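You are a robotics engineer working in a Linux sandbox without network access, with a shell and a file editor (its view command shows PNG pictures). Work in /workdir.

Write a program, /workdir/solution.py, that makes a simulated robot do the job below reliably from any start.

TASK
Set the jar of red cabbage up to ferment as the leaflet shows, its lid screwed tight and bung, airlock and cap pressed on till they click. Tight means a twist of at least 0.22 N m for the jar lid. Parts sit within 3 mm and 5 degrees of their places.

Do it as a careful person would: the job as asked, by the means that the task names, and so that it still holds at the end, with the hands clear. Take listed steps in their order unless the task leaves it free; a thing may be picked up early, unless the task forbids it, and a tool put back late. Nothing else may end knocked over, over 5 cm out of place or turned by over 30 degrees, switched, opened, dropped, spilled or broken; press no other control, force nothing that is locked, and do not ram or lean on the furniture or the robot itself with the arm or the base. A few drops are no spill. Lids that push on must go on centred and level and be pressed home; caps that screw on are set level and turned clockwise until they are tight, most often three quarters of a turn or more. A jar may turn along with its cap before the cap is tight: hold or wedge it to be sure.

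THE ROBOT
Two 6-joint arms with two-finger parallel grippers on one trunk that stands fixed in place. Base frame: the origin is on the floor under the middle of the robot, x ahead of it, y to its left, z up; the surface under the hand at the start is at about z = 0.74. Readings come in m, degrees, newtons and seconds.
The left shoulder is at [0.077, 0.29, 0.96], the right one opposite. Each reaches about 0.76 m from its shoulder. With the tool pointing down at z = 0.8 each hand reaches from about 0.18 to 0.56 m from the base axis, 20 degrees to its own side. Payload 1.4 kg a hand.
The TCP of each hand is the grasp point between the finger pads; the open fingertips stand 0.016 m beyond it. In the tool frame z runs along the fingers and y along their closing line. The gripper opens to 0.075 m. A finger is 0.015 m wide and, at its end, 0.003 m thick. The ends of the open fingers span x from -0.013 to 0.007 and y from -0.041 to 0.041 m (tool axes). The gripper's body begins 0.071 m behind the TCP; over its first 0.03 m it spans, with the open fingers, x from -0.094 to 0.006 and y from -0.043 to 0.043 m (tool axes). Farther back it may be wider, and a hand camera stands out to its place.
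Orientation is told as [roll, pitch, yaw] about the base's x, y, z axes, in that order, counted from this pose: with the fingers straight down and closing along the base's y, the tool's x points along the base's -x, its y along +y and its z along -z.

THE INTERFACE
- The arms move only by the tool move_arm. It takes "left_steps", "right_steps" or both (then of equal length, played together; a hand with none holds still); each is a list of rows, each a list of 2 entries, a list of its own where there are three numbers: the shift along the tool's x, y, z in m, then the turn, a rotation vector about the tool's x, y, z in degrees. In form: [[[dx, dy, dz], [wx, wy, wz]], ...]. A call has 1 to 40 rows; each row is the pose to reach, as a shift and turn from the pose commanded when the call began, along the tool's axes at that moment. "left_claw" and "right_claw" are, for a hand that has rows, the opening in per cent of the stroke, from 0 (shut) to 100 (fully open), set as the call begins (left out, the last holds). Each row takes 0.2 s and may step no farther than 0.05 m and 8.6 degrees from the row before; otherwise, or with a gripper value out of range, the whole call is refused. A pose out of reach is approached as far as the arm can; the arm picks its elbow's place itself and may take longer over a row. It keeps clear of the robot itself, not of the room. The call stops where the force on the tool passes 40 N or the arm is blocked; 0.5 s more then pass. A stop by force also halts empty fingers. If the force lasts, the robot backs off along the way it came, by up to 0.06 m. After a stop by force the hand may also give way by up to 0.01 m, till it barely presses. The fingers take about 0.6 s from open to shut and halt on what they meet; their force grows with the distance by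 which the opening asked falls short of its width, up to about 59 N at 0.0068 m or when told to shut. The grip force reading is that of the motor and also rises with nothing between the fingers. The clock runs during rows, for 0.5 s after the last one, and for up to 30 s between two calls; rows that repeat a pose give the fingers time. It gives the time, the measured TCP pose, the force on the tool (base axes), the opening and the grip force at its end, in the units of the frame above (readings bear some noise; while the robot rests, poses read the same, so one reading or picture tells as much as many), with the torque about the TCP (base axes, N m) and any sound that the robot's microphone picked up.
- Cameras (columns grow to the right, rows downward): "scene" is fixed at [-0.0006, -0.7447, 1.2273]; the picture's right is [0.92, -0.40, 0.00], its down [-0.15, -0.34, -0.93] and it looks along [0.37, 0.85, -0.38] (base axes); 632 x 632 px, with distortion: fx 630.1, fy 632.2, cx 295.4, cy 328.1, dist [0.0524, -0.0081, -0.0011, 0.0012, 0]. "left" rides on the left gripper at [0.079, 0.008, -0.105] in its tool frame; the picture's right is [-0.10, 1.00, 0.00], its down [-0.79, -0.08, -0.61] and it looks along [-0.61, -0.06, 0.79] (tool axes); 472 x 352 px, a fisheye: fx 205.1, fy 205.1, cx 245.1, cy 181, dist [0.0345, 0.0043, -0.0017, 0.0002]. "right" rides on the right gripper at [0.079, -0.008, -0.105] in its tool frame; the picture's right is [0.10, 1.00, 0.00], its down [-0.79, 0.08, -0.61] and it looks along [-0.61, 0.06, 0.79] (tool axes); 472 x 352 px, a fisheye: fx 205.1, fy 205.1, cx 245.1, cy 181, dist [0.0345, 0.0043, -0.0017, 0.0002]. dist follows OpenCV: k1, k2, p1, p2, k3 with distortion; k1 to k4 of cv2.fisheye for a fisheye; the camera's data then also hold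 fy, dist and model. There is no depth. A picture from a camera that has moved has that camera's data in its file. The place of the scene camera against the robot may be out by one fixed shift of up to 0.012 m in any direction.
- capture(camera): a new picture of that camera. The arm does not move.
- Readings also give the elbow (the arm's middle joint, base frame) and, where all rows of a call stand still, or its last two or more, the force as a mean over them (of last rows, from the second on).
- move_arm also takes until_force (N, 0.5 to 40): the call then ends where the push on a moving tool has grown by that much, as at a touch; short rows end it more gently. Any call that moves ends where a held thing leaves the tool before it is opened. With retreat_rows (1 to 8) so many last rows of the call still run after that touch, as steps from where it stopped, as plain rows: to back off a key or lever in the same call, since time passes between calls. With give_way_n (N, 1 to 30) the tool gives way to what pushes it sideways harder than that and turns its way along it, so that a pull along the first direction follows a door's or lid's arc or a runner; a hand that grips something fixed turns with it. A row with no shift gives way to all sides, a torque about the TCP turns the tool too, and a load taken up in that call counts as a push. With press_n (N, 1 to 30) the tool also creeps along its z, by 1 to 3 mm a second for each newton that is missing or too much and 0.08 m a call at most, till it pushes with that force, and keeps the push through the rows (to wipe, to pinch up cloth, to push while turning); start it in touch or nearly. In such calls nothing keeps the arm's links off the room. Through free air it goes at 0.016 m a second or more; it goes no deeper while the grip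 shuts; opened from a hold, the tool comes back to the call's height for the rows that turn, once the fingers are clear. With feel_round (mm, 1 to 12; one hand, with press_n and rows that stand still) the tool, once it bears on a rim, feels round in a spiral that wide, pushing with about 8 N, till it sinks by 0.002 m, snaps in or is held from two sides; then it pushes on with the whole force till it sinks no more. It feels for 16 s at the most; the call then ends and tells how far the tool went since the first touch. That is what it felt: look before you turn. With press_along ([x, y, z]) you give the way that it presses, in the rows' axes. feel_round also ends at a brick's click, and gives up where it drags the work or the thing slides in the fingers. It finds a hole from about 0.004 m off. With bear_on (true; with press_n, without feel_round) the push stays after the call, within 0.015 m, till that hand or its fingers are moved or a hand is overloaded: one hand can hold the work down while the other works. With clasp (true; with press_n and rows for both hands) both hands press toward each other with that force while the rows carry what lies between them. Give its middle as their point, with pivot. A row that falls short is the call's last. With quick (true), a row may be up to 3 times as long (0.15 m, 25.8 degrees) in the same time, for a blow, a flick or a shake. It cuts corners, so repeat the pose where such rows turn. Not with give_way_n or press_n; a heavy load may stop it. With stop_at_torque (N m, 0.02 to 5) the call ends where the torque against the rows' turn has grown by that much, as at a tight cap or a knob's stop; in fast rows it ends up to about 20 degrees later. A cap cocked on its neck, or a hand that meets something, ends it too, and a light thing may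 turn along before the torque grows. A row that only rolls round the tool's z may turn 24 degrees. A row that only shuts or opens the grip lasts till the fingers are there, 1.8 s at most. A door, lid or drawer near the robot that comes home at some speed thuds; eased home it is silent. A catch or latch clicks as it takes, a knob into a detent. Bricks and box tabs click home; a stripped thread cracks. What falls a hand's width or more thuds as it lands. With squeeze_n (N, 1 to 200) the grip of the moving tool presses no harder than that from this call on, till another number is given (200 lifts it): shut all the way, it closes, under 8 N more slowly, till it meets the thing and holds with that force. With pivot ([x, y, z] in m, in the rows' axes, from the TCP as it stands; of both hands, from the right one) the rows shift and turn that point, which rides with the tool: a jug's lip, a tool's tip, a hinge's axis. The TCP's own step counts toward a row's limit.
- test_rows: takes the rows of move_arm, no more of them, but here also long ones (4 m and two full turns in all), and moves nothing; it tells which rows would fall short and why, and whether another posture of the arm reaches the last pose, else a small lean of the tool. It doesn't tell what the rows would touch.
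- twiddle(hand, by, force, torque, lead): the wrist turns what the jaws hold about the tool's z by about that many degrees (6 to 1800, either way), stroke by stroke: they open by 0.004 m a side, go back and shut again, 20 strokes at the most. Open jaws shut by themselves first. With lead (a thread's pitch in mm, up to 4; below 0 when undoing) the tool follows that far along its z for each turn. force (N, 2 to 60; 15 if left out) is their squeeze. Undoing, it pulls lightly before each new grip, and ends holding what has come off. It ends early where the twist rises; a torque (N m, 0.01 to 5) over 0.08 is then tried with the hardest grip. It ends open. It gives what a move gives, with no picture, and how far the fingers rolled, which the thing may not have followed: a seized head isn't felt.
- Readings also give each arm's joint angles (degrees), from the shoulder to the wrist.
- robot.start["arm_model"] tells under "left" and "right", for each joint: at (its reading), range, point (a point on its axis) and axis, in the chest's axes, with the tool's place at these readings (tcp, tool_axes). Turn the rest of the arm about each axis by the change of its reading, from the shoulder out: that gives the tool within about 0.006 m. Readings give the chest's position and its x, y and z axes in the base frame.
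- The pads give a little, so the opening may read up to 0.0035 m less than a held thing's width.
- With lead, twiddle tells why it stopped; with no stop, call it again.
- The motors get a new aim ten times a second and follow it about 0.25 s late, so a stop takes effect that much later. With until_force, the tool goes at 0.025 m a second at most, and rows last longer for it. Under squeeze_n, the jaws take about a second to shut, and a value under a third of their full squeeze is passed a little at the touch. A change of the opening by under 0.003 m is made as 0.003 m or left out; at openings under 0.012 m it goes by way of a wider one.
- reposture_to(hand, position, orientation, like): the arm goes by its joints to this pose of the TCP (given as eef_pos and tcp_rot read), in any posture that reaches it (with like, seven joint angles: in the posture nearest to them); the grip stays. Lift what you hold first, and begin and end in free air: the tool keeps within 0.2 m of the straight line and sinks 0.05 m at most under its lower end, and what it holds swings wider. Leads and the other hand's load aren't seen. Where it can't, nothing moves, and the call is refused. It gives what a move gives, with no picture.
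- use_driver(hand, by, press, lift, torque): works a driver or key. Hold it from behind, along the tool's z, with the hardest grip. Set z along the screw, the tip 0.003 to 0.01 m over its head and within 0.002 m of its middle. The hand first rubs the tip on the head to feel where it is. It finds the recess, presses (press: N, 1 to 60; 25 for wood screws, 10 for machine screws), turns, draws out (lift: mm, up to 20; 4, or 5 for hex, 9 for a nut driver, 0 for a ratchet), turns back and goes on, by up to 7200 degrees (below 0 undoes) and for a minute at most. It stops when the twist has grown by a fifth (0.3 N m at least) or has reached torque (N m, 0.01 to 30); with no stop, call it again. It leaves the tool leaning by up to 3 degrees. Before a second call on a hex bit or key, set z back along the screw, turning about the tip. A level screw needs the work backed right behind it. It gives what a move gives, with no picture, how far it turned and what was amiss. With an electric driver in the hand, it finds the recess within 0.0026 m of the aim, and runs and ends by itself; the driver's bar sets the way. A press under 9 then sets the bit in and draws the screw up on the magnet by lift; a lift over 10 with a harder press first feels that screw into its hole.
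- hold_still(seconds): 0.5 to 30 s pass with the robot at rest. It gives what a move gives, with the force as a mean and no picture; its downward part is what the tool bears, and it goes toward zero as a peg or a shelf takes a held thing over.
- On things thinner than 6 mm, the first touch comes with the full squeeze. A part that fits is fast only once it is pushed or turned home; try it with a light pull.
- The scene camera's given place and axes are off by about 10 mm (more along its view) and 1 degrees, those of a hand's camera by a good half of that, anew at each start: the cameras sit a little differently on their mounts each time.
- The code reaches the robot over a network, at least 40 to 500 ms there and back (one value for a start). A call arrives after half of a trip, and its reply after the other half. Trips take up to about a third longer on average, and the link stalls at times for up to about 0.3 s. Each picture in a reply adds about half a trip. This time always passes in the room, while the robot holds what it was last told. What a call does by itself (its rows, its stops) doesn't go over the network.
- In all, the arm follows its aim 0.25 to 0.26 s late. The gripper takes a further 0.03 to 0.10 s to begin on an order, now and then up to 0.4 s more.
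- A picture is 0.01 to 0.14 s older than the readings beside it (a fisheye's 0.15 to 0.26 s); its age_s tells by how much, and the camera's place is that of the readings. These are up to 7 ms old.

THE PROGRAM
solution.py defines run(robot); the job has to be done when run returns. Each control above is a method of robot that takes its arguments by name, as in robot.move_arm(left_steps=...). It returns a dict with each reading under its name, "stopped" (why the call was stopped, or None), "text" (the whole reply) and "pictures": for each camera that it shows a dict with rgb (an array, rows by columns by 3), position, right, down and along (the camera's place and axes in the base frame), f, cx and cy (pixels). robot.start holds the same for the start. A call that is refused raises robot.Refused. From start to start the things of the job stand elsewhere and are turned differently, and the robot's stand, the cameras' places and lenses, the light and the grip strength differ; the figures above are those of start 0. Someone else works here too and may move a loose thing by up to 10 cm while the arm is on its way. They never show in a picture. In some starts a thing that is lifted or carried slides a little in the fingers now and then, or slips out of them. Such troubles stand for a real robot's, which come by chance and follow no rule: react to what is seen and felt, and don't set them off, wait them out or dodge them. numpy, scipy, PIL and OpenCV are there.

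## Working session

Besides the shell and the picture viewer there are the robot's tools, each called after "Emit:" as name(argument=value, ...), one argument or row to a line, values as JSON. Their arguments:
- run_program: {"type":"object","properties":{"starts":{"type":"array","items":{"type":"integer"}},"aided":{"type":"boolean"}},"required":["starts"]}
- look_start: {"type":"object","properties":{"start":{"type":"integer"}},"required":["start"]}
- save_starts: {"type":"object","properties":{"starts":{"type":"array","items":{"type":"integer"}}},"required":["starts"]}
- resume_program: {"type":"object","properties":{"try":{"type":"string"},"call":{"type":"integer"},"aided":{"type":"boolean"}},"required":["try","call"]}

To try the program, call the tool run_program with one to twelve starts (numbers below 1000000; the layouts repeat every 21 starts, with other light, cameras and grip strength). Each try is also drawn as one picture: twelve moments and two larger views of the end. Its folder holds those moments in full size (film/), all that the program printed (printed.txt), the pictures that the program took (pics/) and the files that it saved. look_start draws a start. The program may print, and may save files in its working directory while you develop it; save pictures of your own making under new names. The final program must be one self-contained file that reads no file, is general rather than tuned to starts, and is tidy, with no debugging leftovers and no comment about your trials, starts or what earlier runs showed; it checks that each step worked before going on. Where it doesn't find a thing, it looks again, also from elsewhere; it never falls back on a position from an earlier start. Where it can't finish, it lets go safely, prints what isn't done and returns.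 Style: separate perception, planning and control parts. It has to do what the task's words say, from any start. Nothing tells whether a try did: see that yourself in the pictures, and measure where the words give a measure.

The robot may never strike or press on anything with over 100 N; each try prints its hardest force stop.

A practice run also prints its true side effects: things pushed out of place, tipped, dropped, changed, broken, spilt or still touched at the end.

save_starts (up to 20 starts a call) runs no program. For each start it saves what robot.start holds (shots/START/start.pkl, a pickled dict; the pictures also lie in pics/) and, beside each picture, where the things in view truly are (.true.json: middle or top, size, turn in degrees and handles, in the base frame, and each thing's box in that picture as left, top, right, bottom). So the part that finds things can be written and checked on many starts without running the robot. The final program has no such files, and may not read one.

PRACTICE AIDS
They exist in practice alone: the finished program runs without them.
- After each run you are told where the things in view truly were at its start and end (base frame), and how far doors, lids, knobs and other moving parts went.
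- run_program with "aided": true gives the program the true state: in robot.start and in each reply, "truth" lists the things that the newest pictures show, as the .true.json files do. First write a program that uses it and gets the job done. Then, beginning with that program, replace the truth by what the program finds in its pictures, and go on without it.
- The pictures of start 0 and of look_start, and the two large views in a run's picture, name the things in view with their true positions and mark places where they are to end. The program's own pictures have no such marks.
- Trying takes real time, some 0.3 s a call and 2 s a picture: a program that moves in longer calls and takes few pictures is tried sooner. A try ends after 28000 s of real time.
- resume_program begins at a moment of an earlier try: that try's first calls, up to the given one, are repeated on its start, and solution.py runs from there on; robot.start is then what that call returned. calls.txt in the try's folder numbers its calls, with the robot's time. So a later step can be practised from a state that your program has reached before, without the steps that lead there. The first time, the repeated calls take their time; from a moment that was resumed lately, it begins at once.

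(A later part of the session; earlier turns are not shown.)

```bash
cd /workdir && cat src/00_head* src/10_geometry*
```

```text
"""Set a jar of red cabbage up to ferment, as its leaflet shows.

Order: pressing grid, two weights, lid (screwed tight), bung, airlock, float, cap.

The file has five parts: geometry, perception, planning, control and the task.
Lengths are in metres and angles in radians unless a name says otherwise.
"""
from collections import namedtuple
from contextlib import suppress
from functools import partial
from itertools import chain, product

import cv2
import numpy as np
from scipy.sparse.csgraph import dijkstra
from scipy.spatial.transform import Rotation

# =============================================================================
# Geometry: poses, the arms and the things of the job
# =============================================================================

MM = 0.001
DEG = np.pi / 180
UP = np.array([0.0, 0.0, 1.0])
TABLE_Z = 0.74

SIDES = ("left", "right")
MIRROR = {"left": 1, "right": -1}
ARM_BASE = {"left": np.array([0.06, 0.3, 0.96]), "right": np.array([0.06, -0.3, 0.96])}
JOINT_LOW = np.array([-148, -88, 2, -88, -88, -118]) * DEG
JOINT_HIGH = np.array([148, 118, 175, 88, 88, 118]) * DEG
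STRAIGHT_ELBOW = 26 * DEG
SHOULDER_OFFSET = 0.02
UPPER_ARM = 0.264
FOREARM = np.array([0.245, 0.0, 0.06])
WRIST_DROP = 0.074
WRIST_TO_TCP = np.array([-0.044, 0.0, -0.1664])
LINK_WEIGHTS = 9.8 * np.array([1.4, 1.0, 0.45, 1.1])
FINGERS_DOWN = np.diag([-1.0, 1.0, -1.0])
STROKE = 0.075
PARKED = {side: np.array([50 * MIRROR[side], -5, 90, 80, 0, 0]) * DEG for side in SIDES}

# Each round thing as it shows in a picture: a stack of cylinders (radius, bottom, top) over its origin.
SHAPES = {
    "jar": [(0.0565, 0.002, 0.011)],
    "cabbage": [(0.052, 0.011, 0.100)],
    "grid": [(0.040, 0.004, 0.0045), (0.0055, 0.0045, 0.043), (0.003, 0.043, 0.046)],
    "weight": [(0.0265, 0.0005, 0.016)],
    "lid": [(0.0518, 0.0, 0.0142), (0.023, 0.0142, 0.033)],
    "bung": [(0.009, 0.0, 0.014), (0.014, 0.014, 0.030)],
    "airlock": [(0.004, 0.0, 0.025), (0.017, 0.025, 0.0805)],
    "float": [(0.011, 0.0, 0.036)],
    "sunk float": [(0.011, 0.0, 0.036)],
    "cap": [(0.0207, 0.0, 0.016)],
    "stand": [(0.037, 0.0, 0.024)],
}


def axis_rotation(axis, angle):
    """Rotation about a coordinate axis. Like most helpers here it also takes arrays of its values."""
    i, j = (axis + 1) % 3, (axis + 2) % 3
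    R = np.zeros(np.shape(angle) + (3, 3))
    R[..., axis, axis] = 1
    R[..., i, i] = R[..., j, j] = np.cos(angle)
    R[..., j, i], R[..., i, j] = np.sin(angle), -np.sin(angle)
    return R


rot_x, rot_y, rot_z = (partial(axis_rotation, axis) for axis in range(3))


def rot(vector):
    return cv2.Rodrigues(np.asarray(vector, float))[0]


def rot_vector(R):
    return Rotation.from_matrix(R).as_rotvec()


def skew(v):
    return np.array([[0, -v[2], v[1]], [v[2], 0, -v[0]], [-v[1], v[0], 0]])


def length(v):
    return np.linalg.norm(v, axis=-1)


def unit(v):
    return v / (length(v)[..., None] + 1e-12)


def wrap(angle):
    return (angle + np.pi) % (2 * np.pi) - np.pi


def heading_of(v):
    return np.arctan2(v[..., 1], v[..., 0])


def angle_between(a, b):
    return np.arccos(np.clip((unit(a) * unit(b)).sum(-1), -1, 1))


def swing(a, b):
    """The smallest rotation that takes direction a to direction b."""
    return rot(unit(np.cross(a, b)) * angle_between(a, b))


def pose(R=np.eye(3), p=(0, 0, 0)):
    T = np.zeros(np.broadcast_shapes(np.shape(R)[:-2], np.shape(p)[:-1]) + (4, 4))
    T[..., :3, :3], T[..., :3, 3], T[..., 3, 3] = R, p, 1
    return T


def inverse(T):
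    return pose(T[:3, :3].T, -T[:3, :3].T @ T[:3, 3])


def carry(T, points):
    return np.asarray(points) @ T[:3, :3].T + T[:3, 3]


def nudged(T, twist):
    """T shifted by twist[:3] and turned about its own origin by twist[3:], in its parent's axes."""
    return pose(rot(twist[3:]) @ T[..., :3, :3], T[..., :3, 3] + twist[:3])


def shifted(T, shift):
    return pose(T[..., :3, :3], T[..., :3, 3] + shift)


def twist_between(A, B):
    return np.r_[B[:3, 3] - A[:3, 3], rot_vector(B[:3, :3] @ A[:3, :3].T)]


def hand_rotation(heading, tilt):
    """Fingers that close horizontally and point down, leaning by tilt towards the heading."""
    return rot_z(heading) @ rot_y(-tilt) @ FINGERS_DOWN


def outward(side, T):
    """The level direction from an arm's base to a pose."""
    return unit((T[:3, 3] - ARM_BASE[side]) * [1, 1, 0])


def other_side(side):
    return SIDES[side == "left"]


def arm_chain(side, q):
    """Tool pose, and a point on and the direction of each joint's axis."""
    R0 = rot_z(q[..., 0])
    R1 = R0 @ rot_y(q[..., 1])
    R2 = R1 @ rot_y(q[..., 2] - np.pi / 2)
    R3 = R2 @ rot_y(q[..., 3] - np.pi / 2)
    R4 = R3 @ rot_x(q[..., 4])
    R5 = R4 @ rot_z(q[..., 5])
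    base = ARM_BASE[side] + np.zeros_like(R0[..., 0])
    shoulder = base + SHOULDER_OFFSET * R0[..., 0]
    elbow = shoulder + UPPER_ARM * R1[..., 2]
    wrist = elbow + R2 @ FOREARM
    hand = wrist - WRIST_DROP * R3[..., 2]
    points = np.stack([base, shoulder, elbow, wrist, hand, hand], -2)
    axes = np.stack([R0[..., 2], R0[..., 1], R0[..., 1], R0[..., 1], R3[..., 0], R4[..., 2]], -2)
    return pose(R5 @ FINGERS_DOWN, hand + R5 @ WRIST_TO_TCP), points, axes


def jacobian(side, q):
    """How the tool is shifted and turned by each joint."""
    tool, points, axes = arm_chain(side, q)
    return np.c_[np.cross(axes, tool[:3, 3] - points), axes].T


def load_torques(side, q, point, force):
    """Joint torques with which a point of the tool exerts a force."""
    return jacobian(side, q).T @ np.r_[force, np.cross(forward(side, q)[:3, :3] @ point, force)]


def forward(side, q):
    return arm_chain(side, q)[0]


def solve_joints(side, T):
    """Joint angles for a tool pose, whatever their limits; for one too far off, the elbow is straight."""
    R = T[..., :3, :3] @ FINGERS_DOWN
    hand = T[..., :3, 3] - R @ WRIST_TO_TCP - ARM_BASE[side]
    heading = heading_of(hand)
    M = rot_z(-heading) @ R
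    pitch = np.arctan2(M[..., 0, 2], M[..., 2, 2])
    x = length(hand[..., :2]) - SHOULDER_OFFSET + WRIST_DROP * np.sin(pitch)
    z = hand[..., 2] + WRIST_DROP * np.cos(pitch)
    forearm = length(FOREARM)
    cosine = np.clip((x * x + z * z - UPPER_ARM ** 2 - forearm ** 2) / (2 * UPPER_ARM * forearm), -1, 1)
    bend = np.arccos(cosine)
    shoulder = np.arctan2(x, z) - np.arctan2(forearm * np.sin(bend), UPPER_ARM + forearm * cosine)
    elbow = bend + np.arctan2(FOREARM[2], FOREARM[0])
    return np.stack([heading, shoulder, elbow, pitch + np.pi - shoulder - elbow,
                     np.arcsin(np.clip(-M[..., 1, 2], -1, 1)), np.arctan2(M[..., 1, 0], M[..., 1, 1])], -1)


def joint_room(q):
    """How far the joints are from their nearest limit; a nearly straight elbow counts as a limit."""
    return np.minimum(np.minimum(q - JOINT_LOW, JOINT_HIGH - q).min(-1), (q[..., 2] - STRAIGHT_ELBOW) / 2)


def gravity_torques(side, q):
    """Rough torque of the arm's own weight about each joint (N m)."""
    tool, points, axes = arm_chain(side, q)
    centres = np.concatenate([(points[..., 1:4, :] + points[..., 2:5, :]) / 2,
                              points[..., 4:5, :] + 0.055 * tool[..., None, :3, 2]], -2)
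    torques = np.zeros(np.shape(q))
    for j in range(1, 5):
        arm = LINK_WEIGHTS[j - 1:] @ (centres[..., j - 1:, :] - points[..., j:j + 1, :])
        torques[..., j] = arm[..., 0] * axes[..., j, 1] - arm[..., 1] * axes[..., j, 0]
    return torques


def height_of(kind):
    return SHAPES[kind][-1][2]


def radius_of(kind):
    return max(radius for radius, _, _ in SHAPES[kind])


def middle_of(kind, T):
    return T[:3, 3] + T[:3, 2] * height_of(kind) / 2


def is_upright(T):
    return T[2, 2] > 0.8


def is_lying(T):
    return abs(T[2, 2]) < 0.8


def standing(xy, z=TABLE_Z):
    return pose(p=(xy[0], xy[1], z))


def lying(kind, xy, yaw, lean=0.0):
    """A thing on its side on the table, its middle over xy, its top end towards yaw and raised by lean."""
    R = rot_z(yaw) @ rot_y(np.pi / 2 - lean)
    height = max(radius * np.cos(lean) - z * np.sin(lean) for radius, *ends in SHAPES[kind] for z in ends)
    return pose(R, np.r_[xy[:2] - R[:2, 2] * height_of(kind) / 2, TABLE_Z + height])
```

```bash
cd /workdir && cat src/20_vision*
```

```text
# =============================================================================
# Perception: pictures, outlines and the map
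# =============================================================================

# Hue (degrees), its tolerance and the range of saturation, with the table's colour taken as white.
COLOURS = {
    "jar": (182, 30, 0.12, 9), "cabbage": (-42, 38, 0.08, 9), "grid": (-100, 28, 0.03, 0.125),
    "weight": (-110, 13, 0.19, 9), "lid": (182, 25, 0.17, 9), "bung": (53, 10, 0.38, 9),
    "airlock": (-120, 28, 0.07, 0.45), "float": (80, 12, 0.28, 9), "cap": (26, 14, 0.33, 9),
    "stand": (62, 14, 0.11, 0.33), "paper": (-100, 40, 0.03, 0.13), "sunk float": (112, 32, 0.04, 0.25),
}
OPAQUE = ("grid", "weight", "lid", "bung", "float", "cap")

Edges = namedtuple("Edges", "points pixels normals")


class View:
    """One picture with its lens, split into colour channels."""

    def __init__(self, picture):
        self.rgb = picture["rgb"]
        self.focal = np.array([picture["f"], picture.get("fy", picture["f"])])
        self.centre = np.array([picture["cx"], picture["cy"]])
        self.dist = np.array(picture.get("dist", np.zeros(5)))
        self.fisheye = picture.get("model") == "fisheye"
        axes = np.array([picture["right"], picture["down"], picture["along"]]).T
        self.given_pose = pose(Rotation.from_matrix(axes).as_matrix(), picture["position"])
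        self.pose = self.given_pose

    def balance(self, white):
        colour = (self.rgb / white).astype(np.float32)
        r, g, b = np.moveaxis(colour, 2, 0)
        warm, yellow = (r - g) / 2, (r + g - 2 * b) * 0.2887
        self.linear = colour ** 2.2
        self.light = (r + g + b) / 3
        self.saturation = np.hypot(warm, yellow) / (self.light + 0.02)
        self.hue = np.degrees(np.arctan2(yellow, warm))
        self.robot = (self.light < 0.33) & (self.saturation < 0.2)
        self.hand = cv2.dilate(cv2.erode(self.robot.astype(np.uint8), np.ones((3, 3))), np.ones((7, 7))) > 0
        self.table = (self.saturation < 0.04) & (self.light > 0.55)
        self.masks = {}

    def table_colour(self):
        """Median colour of the bright pixels where the table should be; None if little shows."""
        x, y = np.meshgrid(np.arange(0.25, 0.65, 0.01), np.arange(-0.4, 0.5, 0.01))
        pixels = self.project(np.c_[x.ravel(), y.ravel(), np.full(x.size, TABLE_Z)])
        colours = self.sample(self.rgb, pixels).astype(float)
        warm = (colours[:, 0] > 1.02 * colours[:, 2]) & (colours.min(1) > 0.68 * colours.max(1))
        colours = colours[warm & (colours[:, 2] > 75)]
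        if len(colours) < 60:
            return None
        light = colours.sum(1)
        return np.median(colours[light > 0.7 * np.percentile(light, 85)], 0)

    def mask(self, kind):
        if kind not in self.masks:
            hue, tolerance, low, high = COLOURS[kind]
            darkest = 0.7 if kind in ("grid", "paper") else 0.15
            self.masks[kind] = ((np.abs((self.hue - hue + 180) % 360 - 180) < tolerance)
                                & (self.saturation > low) & (self.saturation < high)
                                & (self.light > darkest))
        return self.masks[kind]

    def pixels_of(self, X):
        """Pixels of points given in the camera's axes."""
        d = self.dist
        if self.fisheye:
            r = np.hypot(X[..., 0], X[..., 1]) + 1e-12
            t = np.arctan2(r, X[..., 2])
            scale = t * np.polyval([d[3], d[2], d[1], d[0], 1], t * t) / r
            flat = X[..., :2] * scale[..., None]
        else:
            x, y = np.moveaxis(X[..., :2] / np.maximum(X[..., 2:], 1e-3), -1, 0)
            r2 = np.minimum(x * x + y * y, 2)
            k = np.polyval([d[4], d[1], d[0], 1], r2)
            flat = np.stack([x * k + 2 * d[2] * x * y + d[3] * (r2 + 2 * x * x),
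                             y * k + d[2] * (r2 + 2 * y * y) + 2 * d[3] * x * y], -1)
        return flat * self.focal + self.centre

    def rays_of(self, pixels):
        """Unit rays in the camera's axes."""
        pixels = np.asarray(pixels, float)
        flat = (pixels - self.centre) / self.focal
        for _ in range(6):
            if self.fisheye:
                t = np.linalg.norm(flat, axis=-1, keepdims=True)
                rays = np.concatenate([unit(flat) * np.sin(t), np.cos(t)], -1)
            else:
                rays = unit(np.concatenate([flat, np.ones_like(flat[..., :1])], -1))
            flat = flat + 0.9 * (pixels - self.pixels_of(rays)) / self.focal
        return rays

    def project(self, points):
        return self.pixels_of(carry(inverse(self.pose), points))

    def on_plane(self, pixels, z):
        rays = self.rays_of(pixels) @ self.pose[:3, :3].T
        reach = (z - self.pose[2, 3]) / np.minimum(rays[..., 2:], -1e-3)
        return self.pose[:3, 3] + rays * reach

    @staticmethod
    def sample(image, pixels):
        """Interpolated values of an image; zero outside it."""
        if image.dtype == bool:
            image = image.astype(np.float32)
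        flat = np.clip(pixels.reshape(-1, 2), -9, 9999).astype(np.float32)
        padded = np.resize(flat, (-(-max(len(flat), 1) // 256), 256, 2))
        values = cv2.remap(image, padded, None, cv2.INTER_LINEAR)
        values = values.reshape(-1, *image.shape[2:])[:len(flat)]
        return values.reshape(*pixels.shape[:-1], *image.shape[2:])


def ray_depths(shape, origin, rays):
    """Distance along each ray to a stack of cylinders, in the stack's axes; infinite for a miss."""
    depth = np.full(len(rays), np.inf)
    a = rays[:, 0] ** 2 + rays[:, 1] ** 2 + 1e-12
    b = rays[:, :2] @ origin[:2]
    rise = np.where(np.abs(rays[:, 2]) < 1e-9, 1e-9, rays[:, 2])
    for radius, bottom, top in shape:
        gap = b * b - a * (origin[:2] @ origin[:2] - radius ** 2)
        root = np.sqrt(np.maximum(gap, 0))
        ends = np.sort([(bottom - origin[2]) / rise, (top - origin[2]) / rise], 0)
        enter, leave = np.maximum((-b - root) / a, ends[0]), np.minimum((root - b) / a, ends[1])
        depth = np.minimum(depth, np.where((gap > 0) & (leave > np.maximum(enter, 0)), enter, np.inf))
    return depth


def rim_points(radius, z, count):
    a = np.arange(count) * 2 * np.pi / count
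    points = np.c_[radius * np.cos(a), radius * np.sin(a), np.full(count, z)]
    return points, np.c_[-np.sin(a), np.cos(a), np.zeros(count)]


def outline(view, shape, T):
    """Points on the silhouette of a shape at pose T in the camera: own axes, pixels, outward normals."""
    eye = inverse(T)[:3, 3]
    distance, aside = np.linalg.norm(eye), np.hypot(eye[0], eye[1])
    density = view.focal[0] / distance / 1.5
    parts = []
    for radius, bottom, top in shape:
        count = int(np.clip(2 * np.pi * radius * density, 12, 140))
        parts += [rim_points(radius, z, count) for z in (bottom, top)]
        if aside > radius:
            count = int(np.clip((top - bottom) * density * aside / distance, 1, 40))
            heights = bottom + (top - bottom) * (np.arange(count) + 0.5) / count
            for a in np.arctan2(eye[1], eye[0]) + np.array([-1, 1]) * np.arccos(radius / aside):
                points = np.outer(heights, UP) + radius * np.array([np.cos(a), np.sin(a), 0])
                parts.append((points, np.tile(UP, (count, 1))))
    points, tangents = (np.vstack(column) for column in zip(*parts))
    pixels = view.pixels_of(carry(T, points))
    normals = unit(view.pixels_of(carry(T, points + 1e-4 * tangents)) - pixels) @ [[0, -1], [1, 0]]
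    beside = view.rays_of(np.vstack([pixels + 0.3 * normals, pixels - 0.3 * normals])) @ T[:3, :3]
    ahead, behind = np.isfinite(ray_depths(shape, eye, beside)).reshape(2, -1)
    normals[ahead] *= -1
    keep = ahead != behind
    return points[keep], pixels[keep], normals[keep]


def search_lines(pixels, normals, reach):
    offsets = np.arange(-reach - 3, reach + 3.01, 0.5)
    return offsets, pixels[:, None] + normals[:, None] * offsets[:, None]


def slopes_of(profiles):
    slopes = np.zeros_like(profiles)
    slopes[:, 2:-2] = profiles[:, 4:] + profiles[:, 3:-1] - profiles[:, 1:-3] - profiles[:, :-4]
    return slopes


def between(inside, outside):
    """The places on each search line that have an inside shortly before and an outside shortly after them."""
    return np.pad(inside[:, :-12] & outside[:, 12:] & outside[:, 10:-2], ((0, 0), (6, 6)))


def peaks_of(slopes):
    return np.pad((slopes[:, 1:-1] >= slopes[:, 2:]) & (slopes[:, 1:-1] >= slopes[:, :-2]), ((0, 0), (1, 1)))


def best_edges(points, pixels, normals, offsets, slopes, merits):
    """The best peak of slope on each search line that has one; merits weigh the places."""
    scores = slopes * merits * peaks_of(slopes) * (1 - 0.5 * np.abs(offsets) / offsets[-1])
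    best, near = scores.argmax(1).clip(3, len(offsets) - 4), np.arange(-3, 4)
    peak = np.take_along_axis(slopes, best[:, None] + near, 1)
    peak = np.maximum(peak - 0.6 * peak[:, 3:4], 0)
    offset, found = offsets[best] + 0.5 * (peak @ near) / (peak.sum(1) + 1e-9), scores.max(1) > 0
    return Edges(points[found], (pixels + normals * offset[:, None])[found], normals[found])


def edge_profiles(view, kind, lines, colours):
    """Along each line of pixels, a value that rises where a thing ends, and which pixels are the thing's."""
    if kind == "airlock":
        warmth = np.log((colours[..., 0] + 0.01) / (colours[..., 2] + 0.01))
        step = warmth - np.median(warmth[:, -4:], 1, keepdims=True)
        return 0.4 * np.clip(step, -0.45, 0.1), (step < -0.2) & (warmth < -0.25)
    own = view.sample(view.mask(kind), lines) > 0.5
    if kind == "sunk float":
        return 0.4 * np.log((colours[..., 2] + 0.01) / (colours[..., 1] + 0.01)), own
    if kind == "grid" or not own.any():
        return -0.6 * colours[..., 2], own
    deep = own[:, :-4] & own[:, 4:]
    tint = unit(np.median(unit(colours[:, :-4][deep] if deep.any() else colours[own]), 0))
    return np.linalg.norm(colours - (colours @ tint)[..., None] * tint, axis=2), own


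class EdgeSearch:
    """Search lines across the silhouette of a thing expected at pose T in the camera; screens may hide some.

    counts tells how many lines are in sight, and on how many the thing's own colour ends.
    By contrast, an opaque thing is also measured where a sheen or a like background hides its colour.
    """

    def __init__(self, view, kind, T, reach, screens=(), by_contrast=False):
        points, pixels, normals = outline(view, SHAPES[kind], T)
        shown = (view.sample(view.light, pixels + 3 * normals) > 0.05) & (view.sample(view.hand, pixels) < 0.5)
        distances = length(carry(T, points))
        for shape, other, behind in screens:
            rays = view.rays_of(pixels[shown] + normals[shown]) @ other[:3, :3]
            shown[shown] = ray_depths(shape, inverse(other)[:3, 3], rays) > distances[shown] + behind
        self.expected = Edges(points[shown], pixels[shown], normals[shown])
        self.offsets, lines = search_lines(pixels[shown], normals[shown], reach)
        colours = view.sample(view.linear, lines)
        profiles, own = edge_profiles(view, kind, lines, colours)
        free = (view.sample(view.robot, lines) < 0.3) & (view.sample(view.light, lines) > 0.1)
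        self.slopes, ends = slopes_of(profiles), between(own, free & ~own)
        self.merits = ends & (self.slopes > 0.08)
        self.strengths = 1.0 * self.merits
        self.counts = (shown.sum(), (self.merits & peaks_of(self.slopes)).any(1).sum())
        if by_contrast and kind in OPAQUE:
            self.slopes = length(slopes_of(colours))
            contrasts = between(free, free) * self.slopes / (length(colours) + 0.02)
            self.merits = (contrasts > 0.2) * (1 + ends)
            self.strengths = np.minimum(contrasts / 0.6, 1) * (0.8 + 0.2 * ends)

    def edges(self):
        return best_edges(*self.expected, self.offsets, self.slopes, self.merits)

    def support(self, moves):
        """The share of the outline that lies on an edge for each row of moves along the search lines."""
        peaks = self.strengths * peaks_of(self.slopes)
        nearness = np.exp(-(self.offsets - self.offsets[:, None]) ** 2 / 2)
        marks = (peaks[:, None] * nearness).max(2)
        columns = np.round(2 * (moves - self.offsets[0])).astype(int).clip(0, len(self.offsets) - 1)
        return marks[np.arange(len(marks)), columns].sum(1) / max(len(marks), 1)


def edge_slopes(view, edges, T):
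    """How far each edge moves along its normal for a nudge of the pose T, in the camera's axes."""
    X = carry(T, edges.points)
    moved = view.pixels_of(X[None] + 1e-6 * np.eye(3)[:, None]) - view.pixels_of(X)
    gradient = (moved * edges.normals).sum(2).T / 1e-6
    return np.c_[gradient, np.cross(X - T[:3, 3], gradient)]


def edge_misfit(view, edges, T):
    return ((view.pixels_of(carry(T, edges.points)) - edges.pixels) * edges.normals).sum(1)


def edge_information(view, edges, T, tolerance, slack=0.15, give=0.0):
    """Normal equations of the edges for a nudge of the pose T, in the camera's axes.

    The outline as a whole may be shifted by about slack pixels, and swollen, tapered or stretched by give more.
    """
    misfit, slopes = edge_misfit(view, edges, T), edge_slopes(view, edges, T)
    heights = edges.points[:, 2] - edges.points[:, 2].mean()
    J = np.c_[slopes, edges.normals, np.ones(len(misfit)), heights / (heights.std() + 2 * MM),
              np.abs(slopes[:, :3] @ T[:3, 2]) / length(slopes[:, :3])]
    weights = 1 / (1 + (misfit / tolerance) ** 2) ** 2 / max(tolerance, 0.6) ** 2
    H, g = J.T * weights @ J, J.T * weights @ misfit
    gain = np.linalg.solve(H[6:, 6:] + np.diag((slack + give * np.array([0, 0, 1, 0.5, 0.5])) ** -2.0), H[6:, :6]).T
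    return H[:6, :6] - gain @ H[6:, :6], g[:6] - gain @ g[6:]


def finger_outline(opening):
    """The outer and inner edge of each finger as the hand's camera sees them, with the side that is free."""
    z_outer, z_inner = np.linspace(13, -44, 40), np.linspace(16, -20, 20)
    thickness = np.interp(-z_outer, np.arange(-16, 49, 8), [2.4, 3.6, 5, 6.2, 8.1, 11.6, 14.8, 18, 21.2])
    flare = np.interp(-z_inner, np.arange(-16, 25, 10), [-5.3, -14.9, -22.4, -28.5, -37.3])
    half = opening / 2 / MM
    for side in (-1, 1):
        yield np.c_[7 + 0.0091 * (16 - z_outer), side * (half + thickness), z_outer] * MM, side
        x, z = np.r_[np.linspace(3, -5.3, 6)[:-1], flare], np.r_[np.full(5, 16), z_inner]
        yield np.c_[x, np.full(25, side * (half + 0.4)), z] * MM, -side


def calibrate_mount(views, opening, given):
    """True pose of a hand's camera in the tool, from where its pictures show the fingers."""
    tool, total = inverse(given), np.zeros(6)
    prior = np.diag(1 / np.repeat([5 * MM, 0.35 * DEG], 3) ** 2)
    for reach in (16, 12, 8, 5, 3, 2, 2):
        sightings = []
        for view in views:
            parts = []
            for points, side in finger_outline(opening):
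                pixels = view.pixels_of(carry(tool, points))
                normals = unit(np.gradient(pixels, axis=0)) @ [[0, -1], [1, 0]]
                normals *= np.sign(normals[:, :1]) * side
                offsets, lines = search_lines(pixels, normals, reach)
                light = view.sample(view.linear, lines).mean(2)
                slopes = slopes_of(light)
                merits = between(light < 0.09, light > 0.15) & (slopes > 0.05)
                parts.append(best_edges(points, pixels, normals, offsets, slopes, merits))
            sightings.append((view, Edges(*(np.vstack(column) for column in zip(*parts)))))
        for _ in range(3):
            H, g = prior.copy(), prior @ total
            for view, edges in sightings:
                information, pull = edge_information(view, edges, tool, reach / 2.5)
                H, g = H + information, g + pull
            total = total - np.linalg.solve(H, g)
            tool = nudged(inverse(given), total)
    return inverse(tool)


def silhouette(view, kind, T):
    """Filled outline of a thing at the base pose T, as a mask of the picture."""
    image = np.zeros(view.light.shape, np.uint8)
    for radius, bottom, top in SHAPES[kind]:
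        points = np.vstack([rim_points(radius, z, 20)[0] for z in (bottom, top)])
        pixels = np.clip(view.project(carry(T, points)), -999, 1999)
        cv2.fillConvexPoly(image, cv2.convexHull((pixels * 8).astype(np.int32)), 1, shift=3)
    return image > 0


Blob = namedtuple("Blob", "pixel place size region")


def find_blobs(view, kind, smallest=0.5, largest=1.4, toppled=False):
    """Patches of a thing's colour that lie on the table and have about its size, standing or toppled."""
    mask = view.mask(kind).astype(np.uint8)
    if kind in ("grid", "airlock", "cabbage"):
        mask = cv2.morphologyEx(mask, cv2.MORPH_CLOSE, np.ones((3, 3), np.uint8))
    if kind in ("grid", "airlock", "stand"):
        mask = cv2.morphologyEx(mask, cv2.MORPH_OPEN, np.ones((3, 3), np.uint8))
    blobs = []
    for contour in cv2.findContours(mask, cv2.RETR_EXTERNAL, cv2.CHAIN_APPROX_NONE)[0]:
        moments = cv2.moments(contour)
        if moments["m00"] < 15:
            continue
        pixel = np.array([moments["m10"], moments["m01"]]) / moments["m00"]
        place = view.on_plane(pixel, TABLE_Z + blob_height(kind))
        if not (0.05 < place[0] < 0.95 and abs(place[1]) < 0.75):
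            continue
        region = cv2.drawContours(np.zeros_like(mask), [contour], 0, 1, -1)
        poses = [lying(kind, place, yaw) for yaw in (0, 1.6)] if toppled or kind == "airlock" else [standing(place)]
        size = region.sum() / max(np.mean([silhouette(view, kind, T).sum() for T in poses]), 1)
        if not smallest < size < largest:
            continue
        near, far = (cv2.dilate(region, np.ones((n, n), np.uint8)) > 0 for n in (7, 11))
        if view.table[far & ~near].mean() > (0.25 if kind == "cabbage" else 0.4):
            blobs.append(Blob(pixel, place, size, region > 0))
    return blobs


def blob_height(kind):
    """Height over the table of the point that the middle of a thing's patch shows."""
    return {"airlock": 0.017, "grid": 0.004, "cabbage": 0.055}.get(kind, height_of(kind) / 2)
```

```bash
cd /workdir && cat src/25_world* src/28_survey*
```

```text
# An arm's errors: joint offsets, give under its own weight, shift of its base, nudge of its tool.
ARM_ERROR_MEAN = np.r_[np.zeros(6), np.array([0.04, 0.1, 0.4, 0.8]) * DEG, np.zeros(9)]
ARM_ERROR_SPREAD = np.r_[np.array([0.6, 1, 2, 3, 1, 2.5]) * DEG, np.array([0.06, 0.3, 0.5, 0.7]) * DEG,
                         np.array([15, 2.5, 5]) * MM, [0.7 * MM] * 3, [0.3 * DEG] * 3]
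PLAY_SPREAD = np.repeat([1.0 * MM, 0.6 * DEG], 3)
IN_HAND_SPREAD = np.r_[np.array([1, 0.3, 1]) * MM, np.array([0.4, 1.5, 0.4]) * DEG]
DEPTH_SPREAD = 2.5 * MM
SLIDES, SLIDE_TURNS = np.arange(-9, 10) * MM, np.arange(-14, 15, 2) * DEG
EDGE_SLACK = {"cabbage": 0.9, "airlock": 0.4, "sunk float": 0.4, "grid": 0.25, "jar": 0.25}
SHAPE_SLACK, HELD_GIVE = 0.1 * MM, 1.0
FOUND_SHARE = {"cabbage": 0.25, "airlock": 0.3, "sunk float": 0.3}
SCENE_SPREAD = np.repeat([12 * MM, 1 * DEG], 3)


def spread(across, height, tilt_degrees, yaw_degrees=0.01):
    """Standard deviations of a pose, from millimetres and degrees."""
    return np.r_[np.array([across, across, height]) * MM,
                 np.array([tilt_degrees, tilt_degrees, yaw_degrees]) * DEG]


def spread_on_table(T, across):
    """Standard deviations of the pose T of a thing that rests on the table; lying, it may be turned."""
    return spread(across, 0.3, 0.3, 1.5 * across if is_lying(T) else 0.01)


class Thing:
    """A thing of the job. Its pose is in the base frame, or in the tool of the hand that holds it.

    looks names the outlines by which it is measured in pictures; resting is its last pose outside a hand.
    """

    def __init__(self, kind, T):
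        self.kind, self.pose, self.resting, self.holder = kind, T, T, None
        self.looks = {"jar": ("cabbage", "jar"), "stand": ()}.get(kind, (kind,))


class Moment:
    """Pictures taken while both arms stood still at the joint readings q."""

    def __init__(self, q, views):
        self.q, self.views = q, views
        self.seen, self.counts = {}, {}

    def shares(self, name):
        """For each outline of a thing: its kind, how many of its points were in sight and how many were found."""
        return [(kind, *counts) for (_, other, kind), counts in self.counts.items() if other == name]

    def shows(self, name, share=0.45):
        """Whether some picture shows this share of a thing's outline; less is asked of what is seen through glass."""
        return any(found >= max(15, FOUND_SHARE.get(kind, share) * expected)
                   for kind, expected, found in self.shares(name))

    def misses(self, name):
        """Whether the pictures should have shown a thing well, and don't."""
        expected, found = np.sum([(0, 0)] + [share[1:] for share in self.shares(name)], 0)
        return expected > 60 and found < 0.1 * expected


class World:
    """Estimates of the things' poses and of the robot's own errors, with one joint covariance."""

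    def __init__(self):
        self.errors = {side: ARM_ERROR_MEAN.copy() for side in SIDES}
        self.play = {side: np.zeros(6) for side in SIDES}
        self.mounts, self.things, self.slots = {}, {}, {}
        self.scene_error = np.zeros(6)
        self.covariance = np.zeros((0, 0))
        self.leaflet, self.free_table = None, None
        for side in SIDES:
            self._reset_slot(side, ARM_ERROR_SPREAD)
        self._reset_slot("scene", SCENE_SPREAD)

    def _reset_slot(self, name, deviations):
        if name not in self.slots:
            self.slots[name] = np.arange(len(deviations)) + len(self.covariance)
            self.covariance = np.pad(self.covariance, (0, len(deviations)))
        slot = self.slots[name]
        self.covariance[slot, :] = self.covariance[:, slot] = 0
        self.covariance[slot, slot] = deviations ** 2

    def put(self, name, T, deviations, holder=None):
        """Forget what was known about a thing's pose and start from T."""
        thing = self.things.setdefault(name, Thing(name.split()[0], T))
        thing.pose, thing.holder = T, holder
        self._reset_slot(name, deviations)

    def loosen(self, name, deviations, height=0.0):
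        """Allow for a shift of a thing and a turn about the point of its axis at this height."""
        lever = np.eye(6)
        lever[:3, 3:] = skew(height * self.things[name].pose[:3, 2])
        self.covariance[np.ix_(self.slots[name], self.slots[name])] += lever * deviations ** 2 @ lever.T

    def grip(self, name, side, q, height):
        """A thing is now in a hand, whose pads have centred it and set it square."""
        self.things[name].resting = self.things[name].pose
        T = inverse(self.tool(side, q[side])) @ self.things[name].pose
        held_point = carry(T, UP * height) * [1, 0, 1]
        R = swing(T[:3, 2], T[:3, 2] * [1, 0, 1]) @ T[:3, :3]
        self.put(name, pose(R, held_point - height * R[:, 2]), np.full(6, 1e-4), side)
        self.loosen(name, IN_HAND_SPREAD, height)
        slot = self.slots[name][:3]
        self.covariance[np.ix_(slot, slot)] += np.outer(*[DEPTH_SPREAD * self.sight_line(side)] * 2)

    def let_go(self, name, q, deviations, rest=None):
        """A thing has left the hand; rest is the pose whose height and turn it has settled in."""
        T = self.pose_of(name, q)
        self.put(name, T if rest is None else pose(rest[:3, :3], np.r_[T[:2, 3], rest[2, 3]]), deviations)

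    def attach(self, name, base, height, deviations):
        """A thing now stands on the axis of another one, at this height over the table."""
        self.put(name, standing(self.things[base].pose[:2, 3], TABLE_Z + height), deviations)
        own, other = self.slots[name][:2], self.slots[base][:2]
        self.covariance[own, :] += self.covariance[other, :]
        self.covariance[:, own] += self.covariance[:, other]

    def slide(self, names, deviation, shift=0.0):
        """Some things have moved together, by shift give or take a sideways deviation."""
        for name in names:
            self.things[name].pose = shifted(self.things[name].pose, shift)
        for axis in (0, 1):
            slots = [self.slots[name][axis] for name in names]
            self.covariance[np.ix_(slots, slots)] += deviation ** 2

    def set_looks(self, name, *looks):
        self.things[name].looks = looks

    def held_by(self, side):
        return next((name for name, thing in self.things.items() if thing.holder == side), None)

    def doubt(self, name):
        return np.sqrt(np.diag(self.covariance)[self.slots[name]])

    def joint_errors(self, side, q):
        errors = self.errors[side]
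        return errors[:6] + np.r_[0, errors[6:10], 0] * gravity_torques(side, q)

    def tool(self, side, q):
        """True pose of the tool when the joints read q."""
        errors = self.errors[side]
        T = forward(side, q + self.joint_errors(side, q)) @ nudged(np.eye(4), errors[13:])
        return nudged(shifted(T, errors[10:13]), self.play[side])

    def joints_for(self, side, T):
        """Joint readings at which the tool is truly at T."""
        errors = self.errors[side]
        T = shifted(nudged(T, -self.play[side]), -errors[10:13]) @ inverse(nudged(np.eye(4), errors[13:]))
        q = true_q = solve_joints(side, T)
        for _ in range(3):
            q = true_q - self.joint_errors(side, q)
        straight = true_q[..., 2:3] < STRAIGHT_ELBOW - 5 * DEG
        return np.where(straight, true_q, q)

    def pose_of(self, name, q):
        thing = self.things[name]
        return thing.pose if thing.holder is None else self.tool(thing.holder, q[thing.holder]) @ thing.pose

    def aim_views(self, moment):
        """Give each picture of a moment the pose that the present estimates say it has."""
        for camera, view in moment.views.items():
            if camera == "scene":
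                view.pose = nudged(view.given_pose, self.scene_error)
            else:
                view.pose = self.tool(camera, moment.q[camera]) @ self.mounts[camera]

    def absorb(self, moments, measure, reaches, keep=True):
        """Fit the estimates to what measure(moment, camera, poses, reach) finds in the pictures.

        measure returns {name: function of the thing's pose in the camera giving normal equations}.
        The pictures are measured anew for each reach. With keep false the covariance stays as it was.
        """
        size = len(self.covariance)
        prior = np.zeros((size + 12 * len(moments),) * 2)
        scale = np.sqrt(np.diag(self.covariance))
        prior[:size, :size] = np.linalg.inv(self.covariance / np.outer(scale, scale)) / np.outer(scale, scale)
        prior[size:, size:] = np.diag(np.tile(PLAY_SPREAD, 2 * len(moments)) ** -2.0)
        before = (dict(self.errors), self.scene_error, {n: t.pose for n, t in self.things.items()})
        plays = size + np.arange(12 * len(moments)).reshape(-1, 2, 6)
        x = np.zeros(len(prior))
        for reach in reaches:
            slopes = [{side: self._tool_slopes(side, m.q[side]) for side in SIDES} for m in moments]
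            terms = {}
            for _ in range(3):
                H, g = prior.copy(), prior @ x
                for i, moment in enumerate(moments):
                    self.play = dict(zip(SIDES, x[plays[i]]))
                    self.aim_views(moment)
                    tools = {side: self.tool(side, moment.q[side]) for side in SIDES}
                    poses = {name: thing.pose if thing.holder is None else tools[thing.holder] @ thing.pose
                             for name, thing in self.things.items()}
                    for camera, view in moment.views.items():
                        local = {name: inverse(view.pose) @ T for name, T in poses.items()}
                        if (i, camera) not in terms:
                            terms[i, camera] = measure(moment, camera, local, reach)
                        for name, equations in terms[i, camera].items():
                            A = self._pose_slopes(name, poses[name], camera, view, tools, slopes[i], plays[i], len(x))
                            information, pull = equations(local[name])
                            H += A.T @ information @ A
                            g += A.T @ pull
                x = x - np.linalg.solve(H, g)
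                self._apply(before, x)
        for i, moment in enumerate(moments):
            self.play = dict(zip(SIDES, x[plays[i]]))
            self.aim_views(moment)
        if keep:
            scale = np.sqrt(np.diag(H))
            self.covariance = (np.linalg.inv(H / np.outer(scale, scale)) / np.outer(scale, scale))[:size, :size]

    def _apply(self, before, x):
        errors, scene_error, poses = before
        self.errors = {side: errors[side] + x[self.slots[side]] for side in SIDES}
        self.scene_error = scene_error + x[self.slots["scene"]]
        for name, thing in self.things.items():
            thing.pose = nudged(poses[name], x[self.slots[name]])

    def _tool_slopes(self, side, q):
        """How the true tool pose is nudged by each of the arm's errors."""
        tool, joints = forward(side, q + self.errors[side][:6]), jacobian(side, q + self.errors[side][:6])
        give = (joints * gravity_torques(side, q))[:, 1:5]
        return np.c_[joints, give, np.eye(6)[:, :3], np.kron(np.eye(2), tool[:3, :3])]

    def _pose_slopes(self, name, T, camera, view, tools, slopes, plays, size):
        """How a thing's pose in a camera is nudged by each unknown."""
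        def lever(origin):
            return np.block([[np.eye(3), -skew(T[:3, 3] - origin)], [np.zeros((3, 3)), np.eye(3)]])

        A = np.zeros((6, size))
        holder = self.things[name].holder
        A[:, self.slots[name]] = np.kron(np.eye(2), tools[holder][:3, :3] if holder else np.eye(3))
        for side, sign in ((holder, 1), (camera, -1)):
            if side == "scene":
                A[:, self.slots[side]] = -lever(view.pose[:3, 3])
            elif side is not None:
                A[:, self.slots[side]] += sign * lever(tools[side][:3, 3]) @ slopes[side]
                A[:, plays[SIDES.index(side)]] += sign * lever(tools[side][:3, 3])
        return np.kron(np.eye(2), view.pose[:3, :3].T) @ A

    def observe(self, moments, reaches=(12, 6, 3, 2)):
        """Refine everything from the outlines in the pictures; each moment keeps what it showed."""
        def measure(moment, camera, local, reach):
            view, terms = moment.views[camera], {}
            for name, T in local.items():
                thing, sightings = self.things[name], []
                own_reach, give = (min(reach, 3), HELD_GIVE) if thing.holder == camera else (reach, 0.0)
                for kind in thing.looks:
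                    search = EdgeSearch(view, kind, T, own_reach, self._screens(name, kind, local), own_reach <= 3)
                    expected, found = moment.counts[camera, name, kind] = search.counts
                    edges = search.edges()
                    if len(edges.points) >= 10 and (found > 0.2 * expected or thing.holder):
                        sightings.append((kind, edges))
                moment.seen[camera, name] = sightings
                if sightings:
                    terms[name] = outline_equations(view, sightings, own_reach, give)
            return terms

        self.absorb(moments, measure, reaches)

    def follow_slide(self, name, view, height):
        """Find how a held thing has slid and turned about the point of its axis at this height, if at all.

        A slide along the camera's line of sight hardly shows, so that is only allowed for.
        """
        thing = self.things[name]
        back, sight = inverse(self.mounts[thing.holder]), self.sight_line(thing.holder)
        aside, depth, turn = (values.ravel() for values in np.meshgrid(SLIDES, SLIDES[::3], SLIDE_TURNS))
        extents = np.hypot(aside, 0.04 * turn)
        shifts, turns = np.outer(aside, np.cross(sight, [0, 1, 0])), np.outer(turn, [0, 1, 0])
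        slid = 0.0
        for _ in range(3):
            twists = np.c_[shifts + np.cross(height * thing.pose[:3, 2], turns), turns]
            search = EdgeSearch(view, thing.kind, back @ thing.pose, 18, by_contrast=True)
            slopes = edge_slopes(view, search.expected, back @ thing.pose) @ np.kron(np.eye(2), back[:3, :3])
            support = search.support(twists @ slopes.T + np.outer(depth, slopes[:, :3] @ sight))
            best = np.argmax(support - 0.1 * (extents > 0.1 * MM) - 0.012 * np.hypot(extents, depth) / MM)
            if extents[best] < 0.1 * MM:
                break
            thing.pose, slid = nudged(thing.pose, twists[best]), slid + extents[best]
        self.loosen(name, IN_HAND_SPREAD * (0.3 + min(slid / MM, 3)), height)

    def sight_line(self, side):
        """The direction, in the tool, in which a hand's camera sees what the fingers hold."""
        return unit(self.mounts[side][:3, 3] * [-1, 0, -1])

    def has_moved(self, name, moment):
        """Whether a picture bears out some other place of a thing on the table far better than the present one."""
        view = next(iter(moment.views.values()))
        local = {other: inverse(view.pose) @ self.pose_of(other, moment.q) for other in self.things}

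        def support(x, y):
            local[name] = inverse(view.pose) @ shifted(self.things[name].pose, (x, y, 0))
            return sum(EdgeSearch(view, kind, local[name], 5, self._screens(name, kind, local)).counts[1]
                       for kind in self.things[name].looks)

        steps = np.arange(-0.1, 0.101, 0.01)
        return max(support(x, y) for x in steps for y in steps) > 1.6 * support(0, 0) + 10

    def _screens(self, name, kind, local):
        """Shapes and poses of the things that may hide a thing from the camera, and from how far behind it.

        One of the same colour hides its outline from behind as well.
        """
        middle = middle_of(kind, local[name])
        for other, T in local.items():
            other_kind = blob_kind(other)
            if (other == name and kind != "jar") or (kind == "sunk float" and other == "airlock"):
                continue
            centre = middle_of(other_kind, T)
            if angle_between(centre, middle) < 0.08 / length(centre) + 0.08 / length(middle):
                yield SHAPES[other_kind], T, -2 * MM
                if other != name and COLOURS[self.things[other].kind][0] == COLOURS[kind][0]:
                    yield np.add(SHAPES[self.things[other].kind], np.array([2, -2, 2]) * MM), T, 1.0


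def outline_equations(view, sightings, reach, give):
    def equations(T):
        shape_slack = SHAPE_SLACK * view.focal[0] / length(T[:3, 3])
        parts = [edge_information(view, edges, T, reach / 2.5, np.hypot(EDGE_SLACK.get(kind, 0.15), shape_slack), give)
                 for kind, edges in sightings]
        return sum(part[0] for part in parts), sum(part[1] for part in parts)
    return equations




def blob_equations(view, name, pixel, tolerance):
    """Normal equations that draw the middle of a thing to a pixel."""
    kind = blob_kind(name)
    edges = Edges(np.tile(UP * blob_height(kind), (2, 1)), np.tile(pixel, (2, 1)), np.eye(2))
    return lambda T: edge_information(view, edges, T, tolerance)


def blob_kind(name):
    return "cabbage" if name == "jar" else name.split()[0]


PARTS = ("grid", "weight 1", "weight 2", "lid", "bung", "airlock", "float", "cap")
MAP_STEP = 0.01
MAP_X, MAP_Y = np.meshgrid(np.arange(0.0, 1.1, MAP_STEP), np.arange(-0.8, 0.8, MAP_STEP), indexing="ij")
LEAFLET_WIDTH, LEAFLET_HEIGHT, LEAFLET_LEAN = 0.42, 0.265, 0.53
# The things whose patches may be taken for those of another.
LOOKALIKES = {"airlock": ("weight", "grid"), "weight": ("weight",), "grid": ("airlock",), "lid": ("jar",)}
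# The parts that fall over when pushed or dropped. The bung may then lean on its narrow end.
TOPPLING = ("bung", "float")
BUNG_LEAN = 20 * DEG
CROSS = cv2.getStructuringElement(cv2.MORPH_CROSS, (3, 3))


def best_places(sightings, count, radius, size_slack=0.39):
    """The places on the table that most pictures agree on, from one list of blobs for each picture."""
    places = np.array([blob.place[:2] for blobs in sightings for blob in blobs]).reshape(-1, 2)
    votes = np.array([np.exp(-(np.log(blob.size / 0.9) / size_slack) ** 2) for blobs in sightings for blob in blobs])
    found = []
    while len(found) < count and len(places):
        closeness = np.exp(-((places[:, None] - places) ** 2).sum(2) / radius ** 2) * votes
        best = closeness[np.argmax(closeness.sum(1))]
        if best.sum() < 1.2:
            break
        found.append(best @ places / best.sum())
        keep = np.linalg.norm(places - found[-1], axis=1) > min(1.5 * radius, 0.07)
        places, votes = places[keep], votes[keep]
    return found


def build_map(world, moments):
    """Find the things that stand on the table, and calibrate the arms with them."""
    views = [view for moment in moments for view in moment.views.values()]
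    names = [name for name in ("jar", "stand") + PARTS if name != "airlock"]
    for radius, tolerances in ((0.05, (25, 10, 4)), (0.02, (6, 3))):
        for moment in moments:
            world.aim_views(moment)
        blobs = {kind: {view: find_blobs(view, kind) for view in views} for kind in map(blob_kind, names)}
        world.things = {}
        for kind, sightings in blobs.items():
            group = [name for name in names if blob_kind(name) == kind]
            for name, place in zip(group, best_places(sightings.values(), len(group), radius)):
                world.put(name, standing(place), spread(50, 0.2, 0.1))

        def measure(moment, camera, local, tolerance):
            view, terms = moment.views[camera], {}
            for name, T in local.items():
                expected = view.pixels_of(carry(T, UP * blob_height(blob_kind(name))))
                pixels = [blob.pixel for blob in blobs[blob_kind(name)][view]]
                if pixels:
                    pixel = min(pixels, key=lambda p: np.linalg.norm(p - expected))
                    terms[name] = blob_equations(view, name, pixel, tolerance * view.focal[0] / 205)
            return terms

        world.absorb(moments, measure, tolerances, keep=False)
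    world.observe(moments)
    world.leaflet = find_leaflet(views)
    world.free_table = table_map(views)


def find_on_table(world, name, views):
    """The resting pose of a thing that best fits the patches of its colour; None if none does."""
    kind = blob_kind(name)
    taken = [middle_of(thing.kind, thing.pose)[:2] for other, thing in world.things.items()
             if other != name and thing.holder is None and thing.kind in LOOKALIKES.get(kind, ())]
    sightings = {view: [blob for blob in find_blobs(view, kind, 0.35, 1.7, kind in TOPPLING)
                        if all(length(blob.place[:2] - place) > 0.035 for place in taken)] for view in views}
    best, found = 0.45, None
    for place in best_places(sightings.values(), 2, 0.03, 0.65):
        patches = [(view, blob) for view, blobs in sightings.items() for blob in blobs
                   if length(blob.place[:2] - place) < 0.03]
        patches = sorted(patches, key=lambda patch: -patch[1].region.sum())[:5]
        for T, likelihood in resting_poses(kind, place) if patches else ():
            T, score = match_patches(kind, T, patches)
            if score * likelihood > best:
                best, found = score * likelihood, T
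    return found


def resting_poses(kind, place):
    """The ways in which a thing may rest at a place, each with a weight for how likely it is."""
    if kind != "airlock":
        yield standing(place), 1.0
    if kind in TOPPLING + ("airlock",):
        yield pose(rot_x(np.pi), np.r_[place, TABLE_Z + height_of(kind)]), 0.97
        for yaw, lean in product(np.arange(0, 360, 12) * DEG, (0, BUNG_LEAN) if kind == "bung" else (0,)):
            yield lying(kind, place, yaw, lean), 1.0 if kind == "airlock" else 0.98


def match_patches(kind, T, patches):
    """Slide a pose over the table till its silhouettes lie on the patches; also how well they then agree."""
    shifts, scores = [], []
    for view, blob in patches:
        rows, columns = np.nonzero(silhouette(view, kind, T))
        pixel = [columns.mean(), rows.mean()] if len(rows) else blob.pixel
        shifts.append(blob.place - view.on_plane(pixel, TABLE_Z + blob_height(kind)))
    for (view, blob), shift in zip(patches, shifts):
        moved = shifted(T, shift if kind in TOPPLING else np.median(shifts, 0))
        shape = (cv2.erode(silhouette(view, kind, moved).astype(np.uint8), CROSS) > 0) & ~view.robot
        scores.append((shape & blob.region).sum() / (shape | blob.region).sum())
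        if kind == "float":
            scores[-1] += 0.1 * open_end_support(view, moved, blob.region)
    return shifted(T, np.median(shifts, 0)), np.average(scores, weights=[blob.region.sum() for _, blob in patches])


def open_end_support(view, T, region):
    """How well a picture bears out that the float at T is open at its bottom, where it then looks dark."""
    facing = unit(view.pose[:3, 3] - middle_of("float", T)) @ T[:3, 2]
    end = carry(T, rim_points(radius_of("float") / 3, height_of("float") * (facing > 0), 8)[0])
    shade = view.sample(view.light, view.project(end)).mean() / np.percentile(view.light[region], 65)
    return facing * (shade - 0.6 - 0.3 * abs(T[2, 2]))


def map_layer(view, image, z):
    return view.sample(image, view.project(np.dstack([MAP_X, MAP_Y, np.full(MAP_X.shape, z)])))


def table_map(views):
    """For each cell of the map, whether it is table top."""
    table = sum(map_layer(view, view.table, TABLE_Z) for view in views)
    other = sum(map_layer(view, ~view.table & ~view.robot, TABLE_Z) for view in views)
    return table > 0.5 * other + 0.5


def find_leaflet(views):
    """Pose of the middle of the leaflet's lower edge, with x pointing to its back; None if it isn't seen."""
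    papers = [cv2.morphologyEx(view.mask("paper").astype(np.uint8), cv2.MORPH_OPEN, np.ones((3, 3))) > 0
              for view in views]
    layers = {}
    for height in (-0.02, 0.015, 0.07, 0.13, 0.19, 0.245):
        votes = [map_layer(view, paper, TABLE_Z + height) - map_layer(view, view.table, TABLE_Z + height)
                 for view, paper in zip(views, papers)]
        layers[height] = (np.mean(votes, 0) * np.sign(height)).astype(np.float32)
    best = (0.0, None)
    along = np.linspace(-0.5, 0.5, 40) * (LEAFLET_WIDTH - 0.02)
    for yaw in np.arange(-90, 91, 3) * DEG:
        score = 0
        for height, layer in layers.items():
            face = np.c_[np.full(40, height * LEAFLET_LEAN), along] @ rot_z(yaw)[:2, :2].T
            kernel = np.zeros((61, 61), np.float32)
            np.add.at(kernel, tuple(np.round(face / MAP_STEP).astype(int).T + 30), 1 / 40)
            score = score + cv2.filter2D(layer, -1, kernel, borderType=cv2.BORDER_CONSTANT)
        cell = np.unravel_index(np.argmax(score), score.shape)
        if score[cell] > best[0]:
            best = (score[cell], pose(rot_z(yaw), (MAP_X[cell], MAP_Y[cell], TABLE_Z)))
    return best[1]
```

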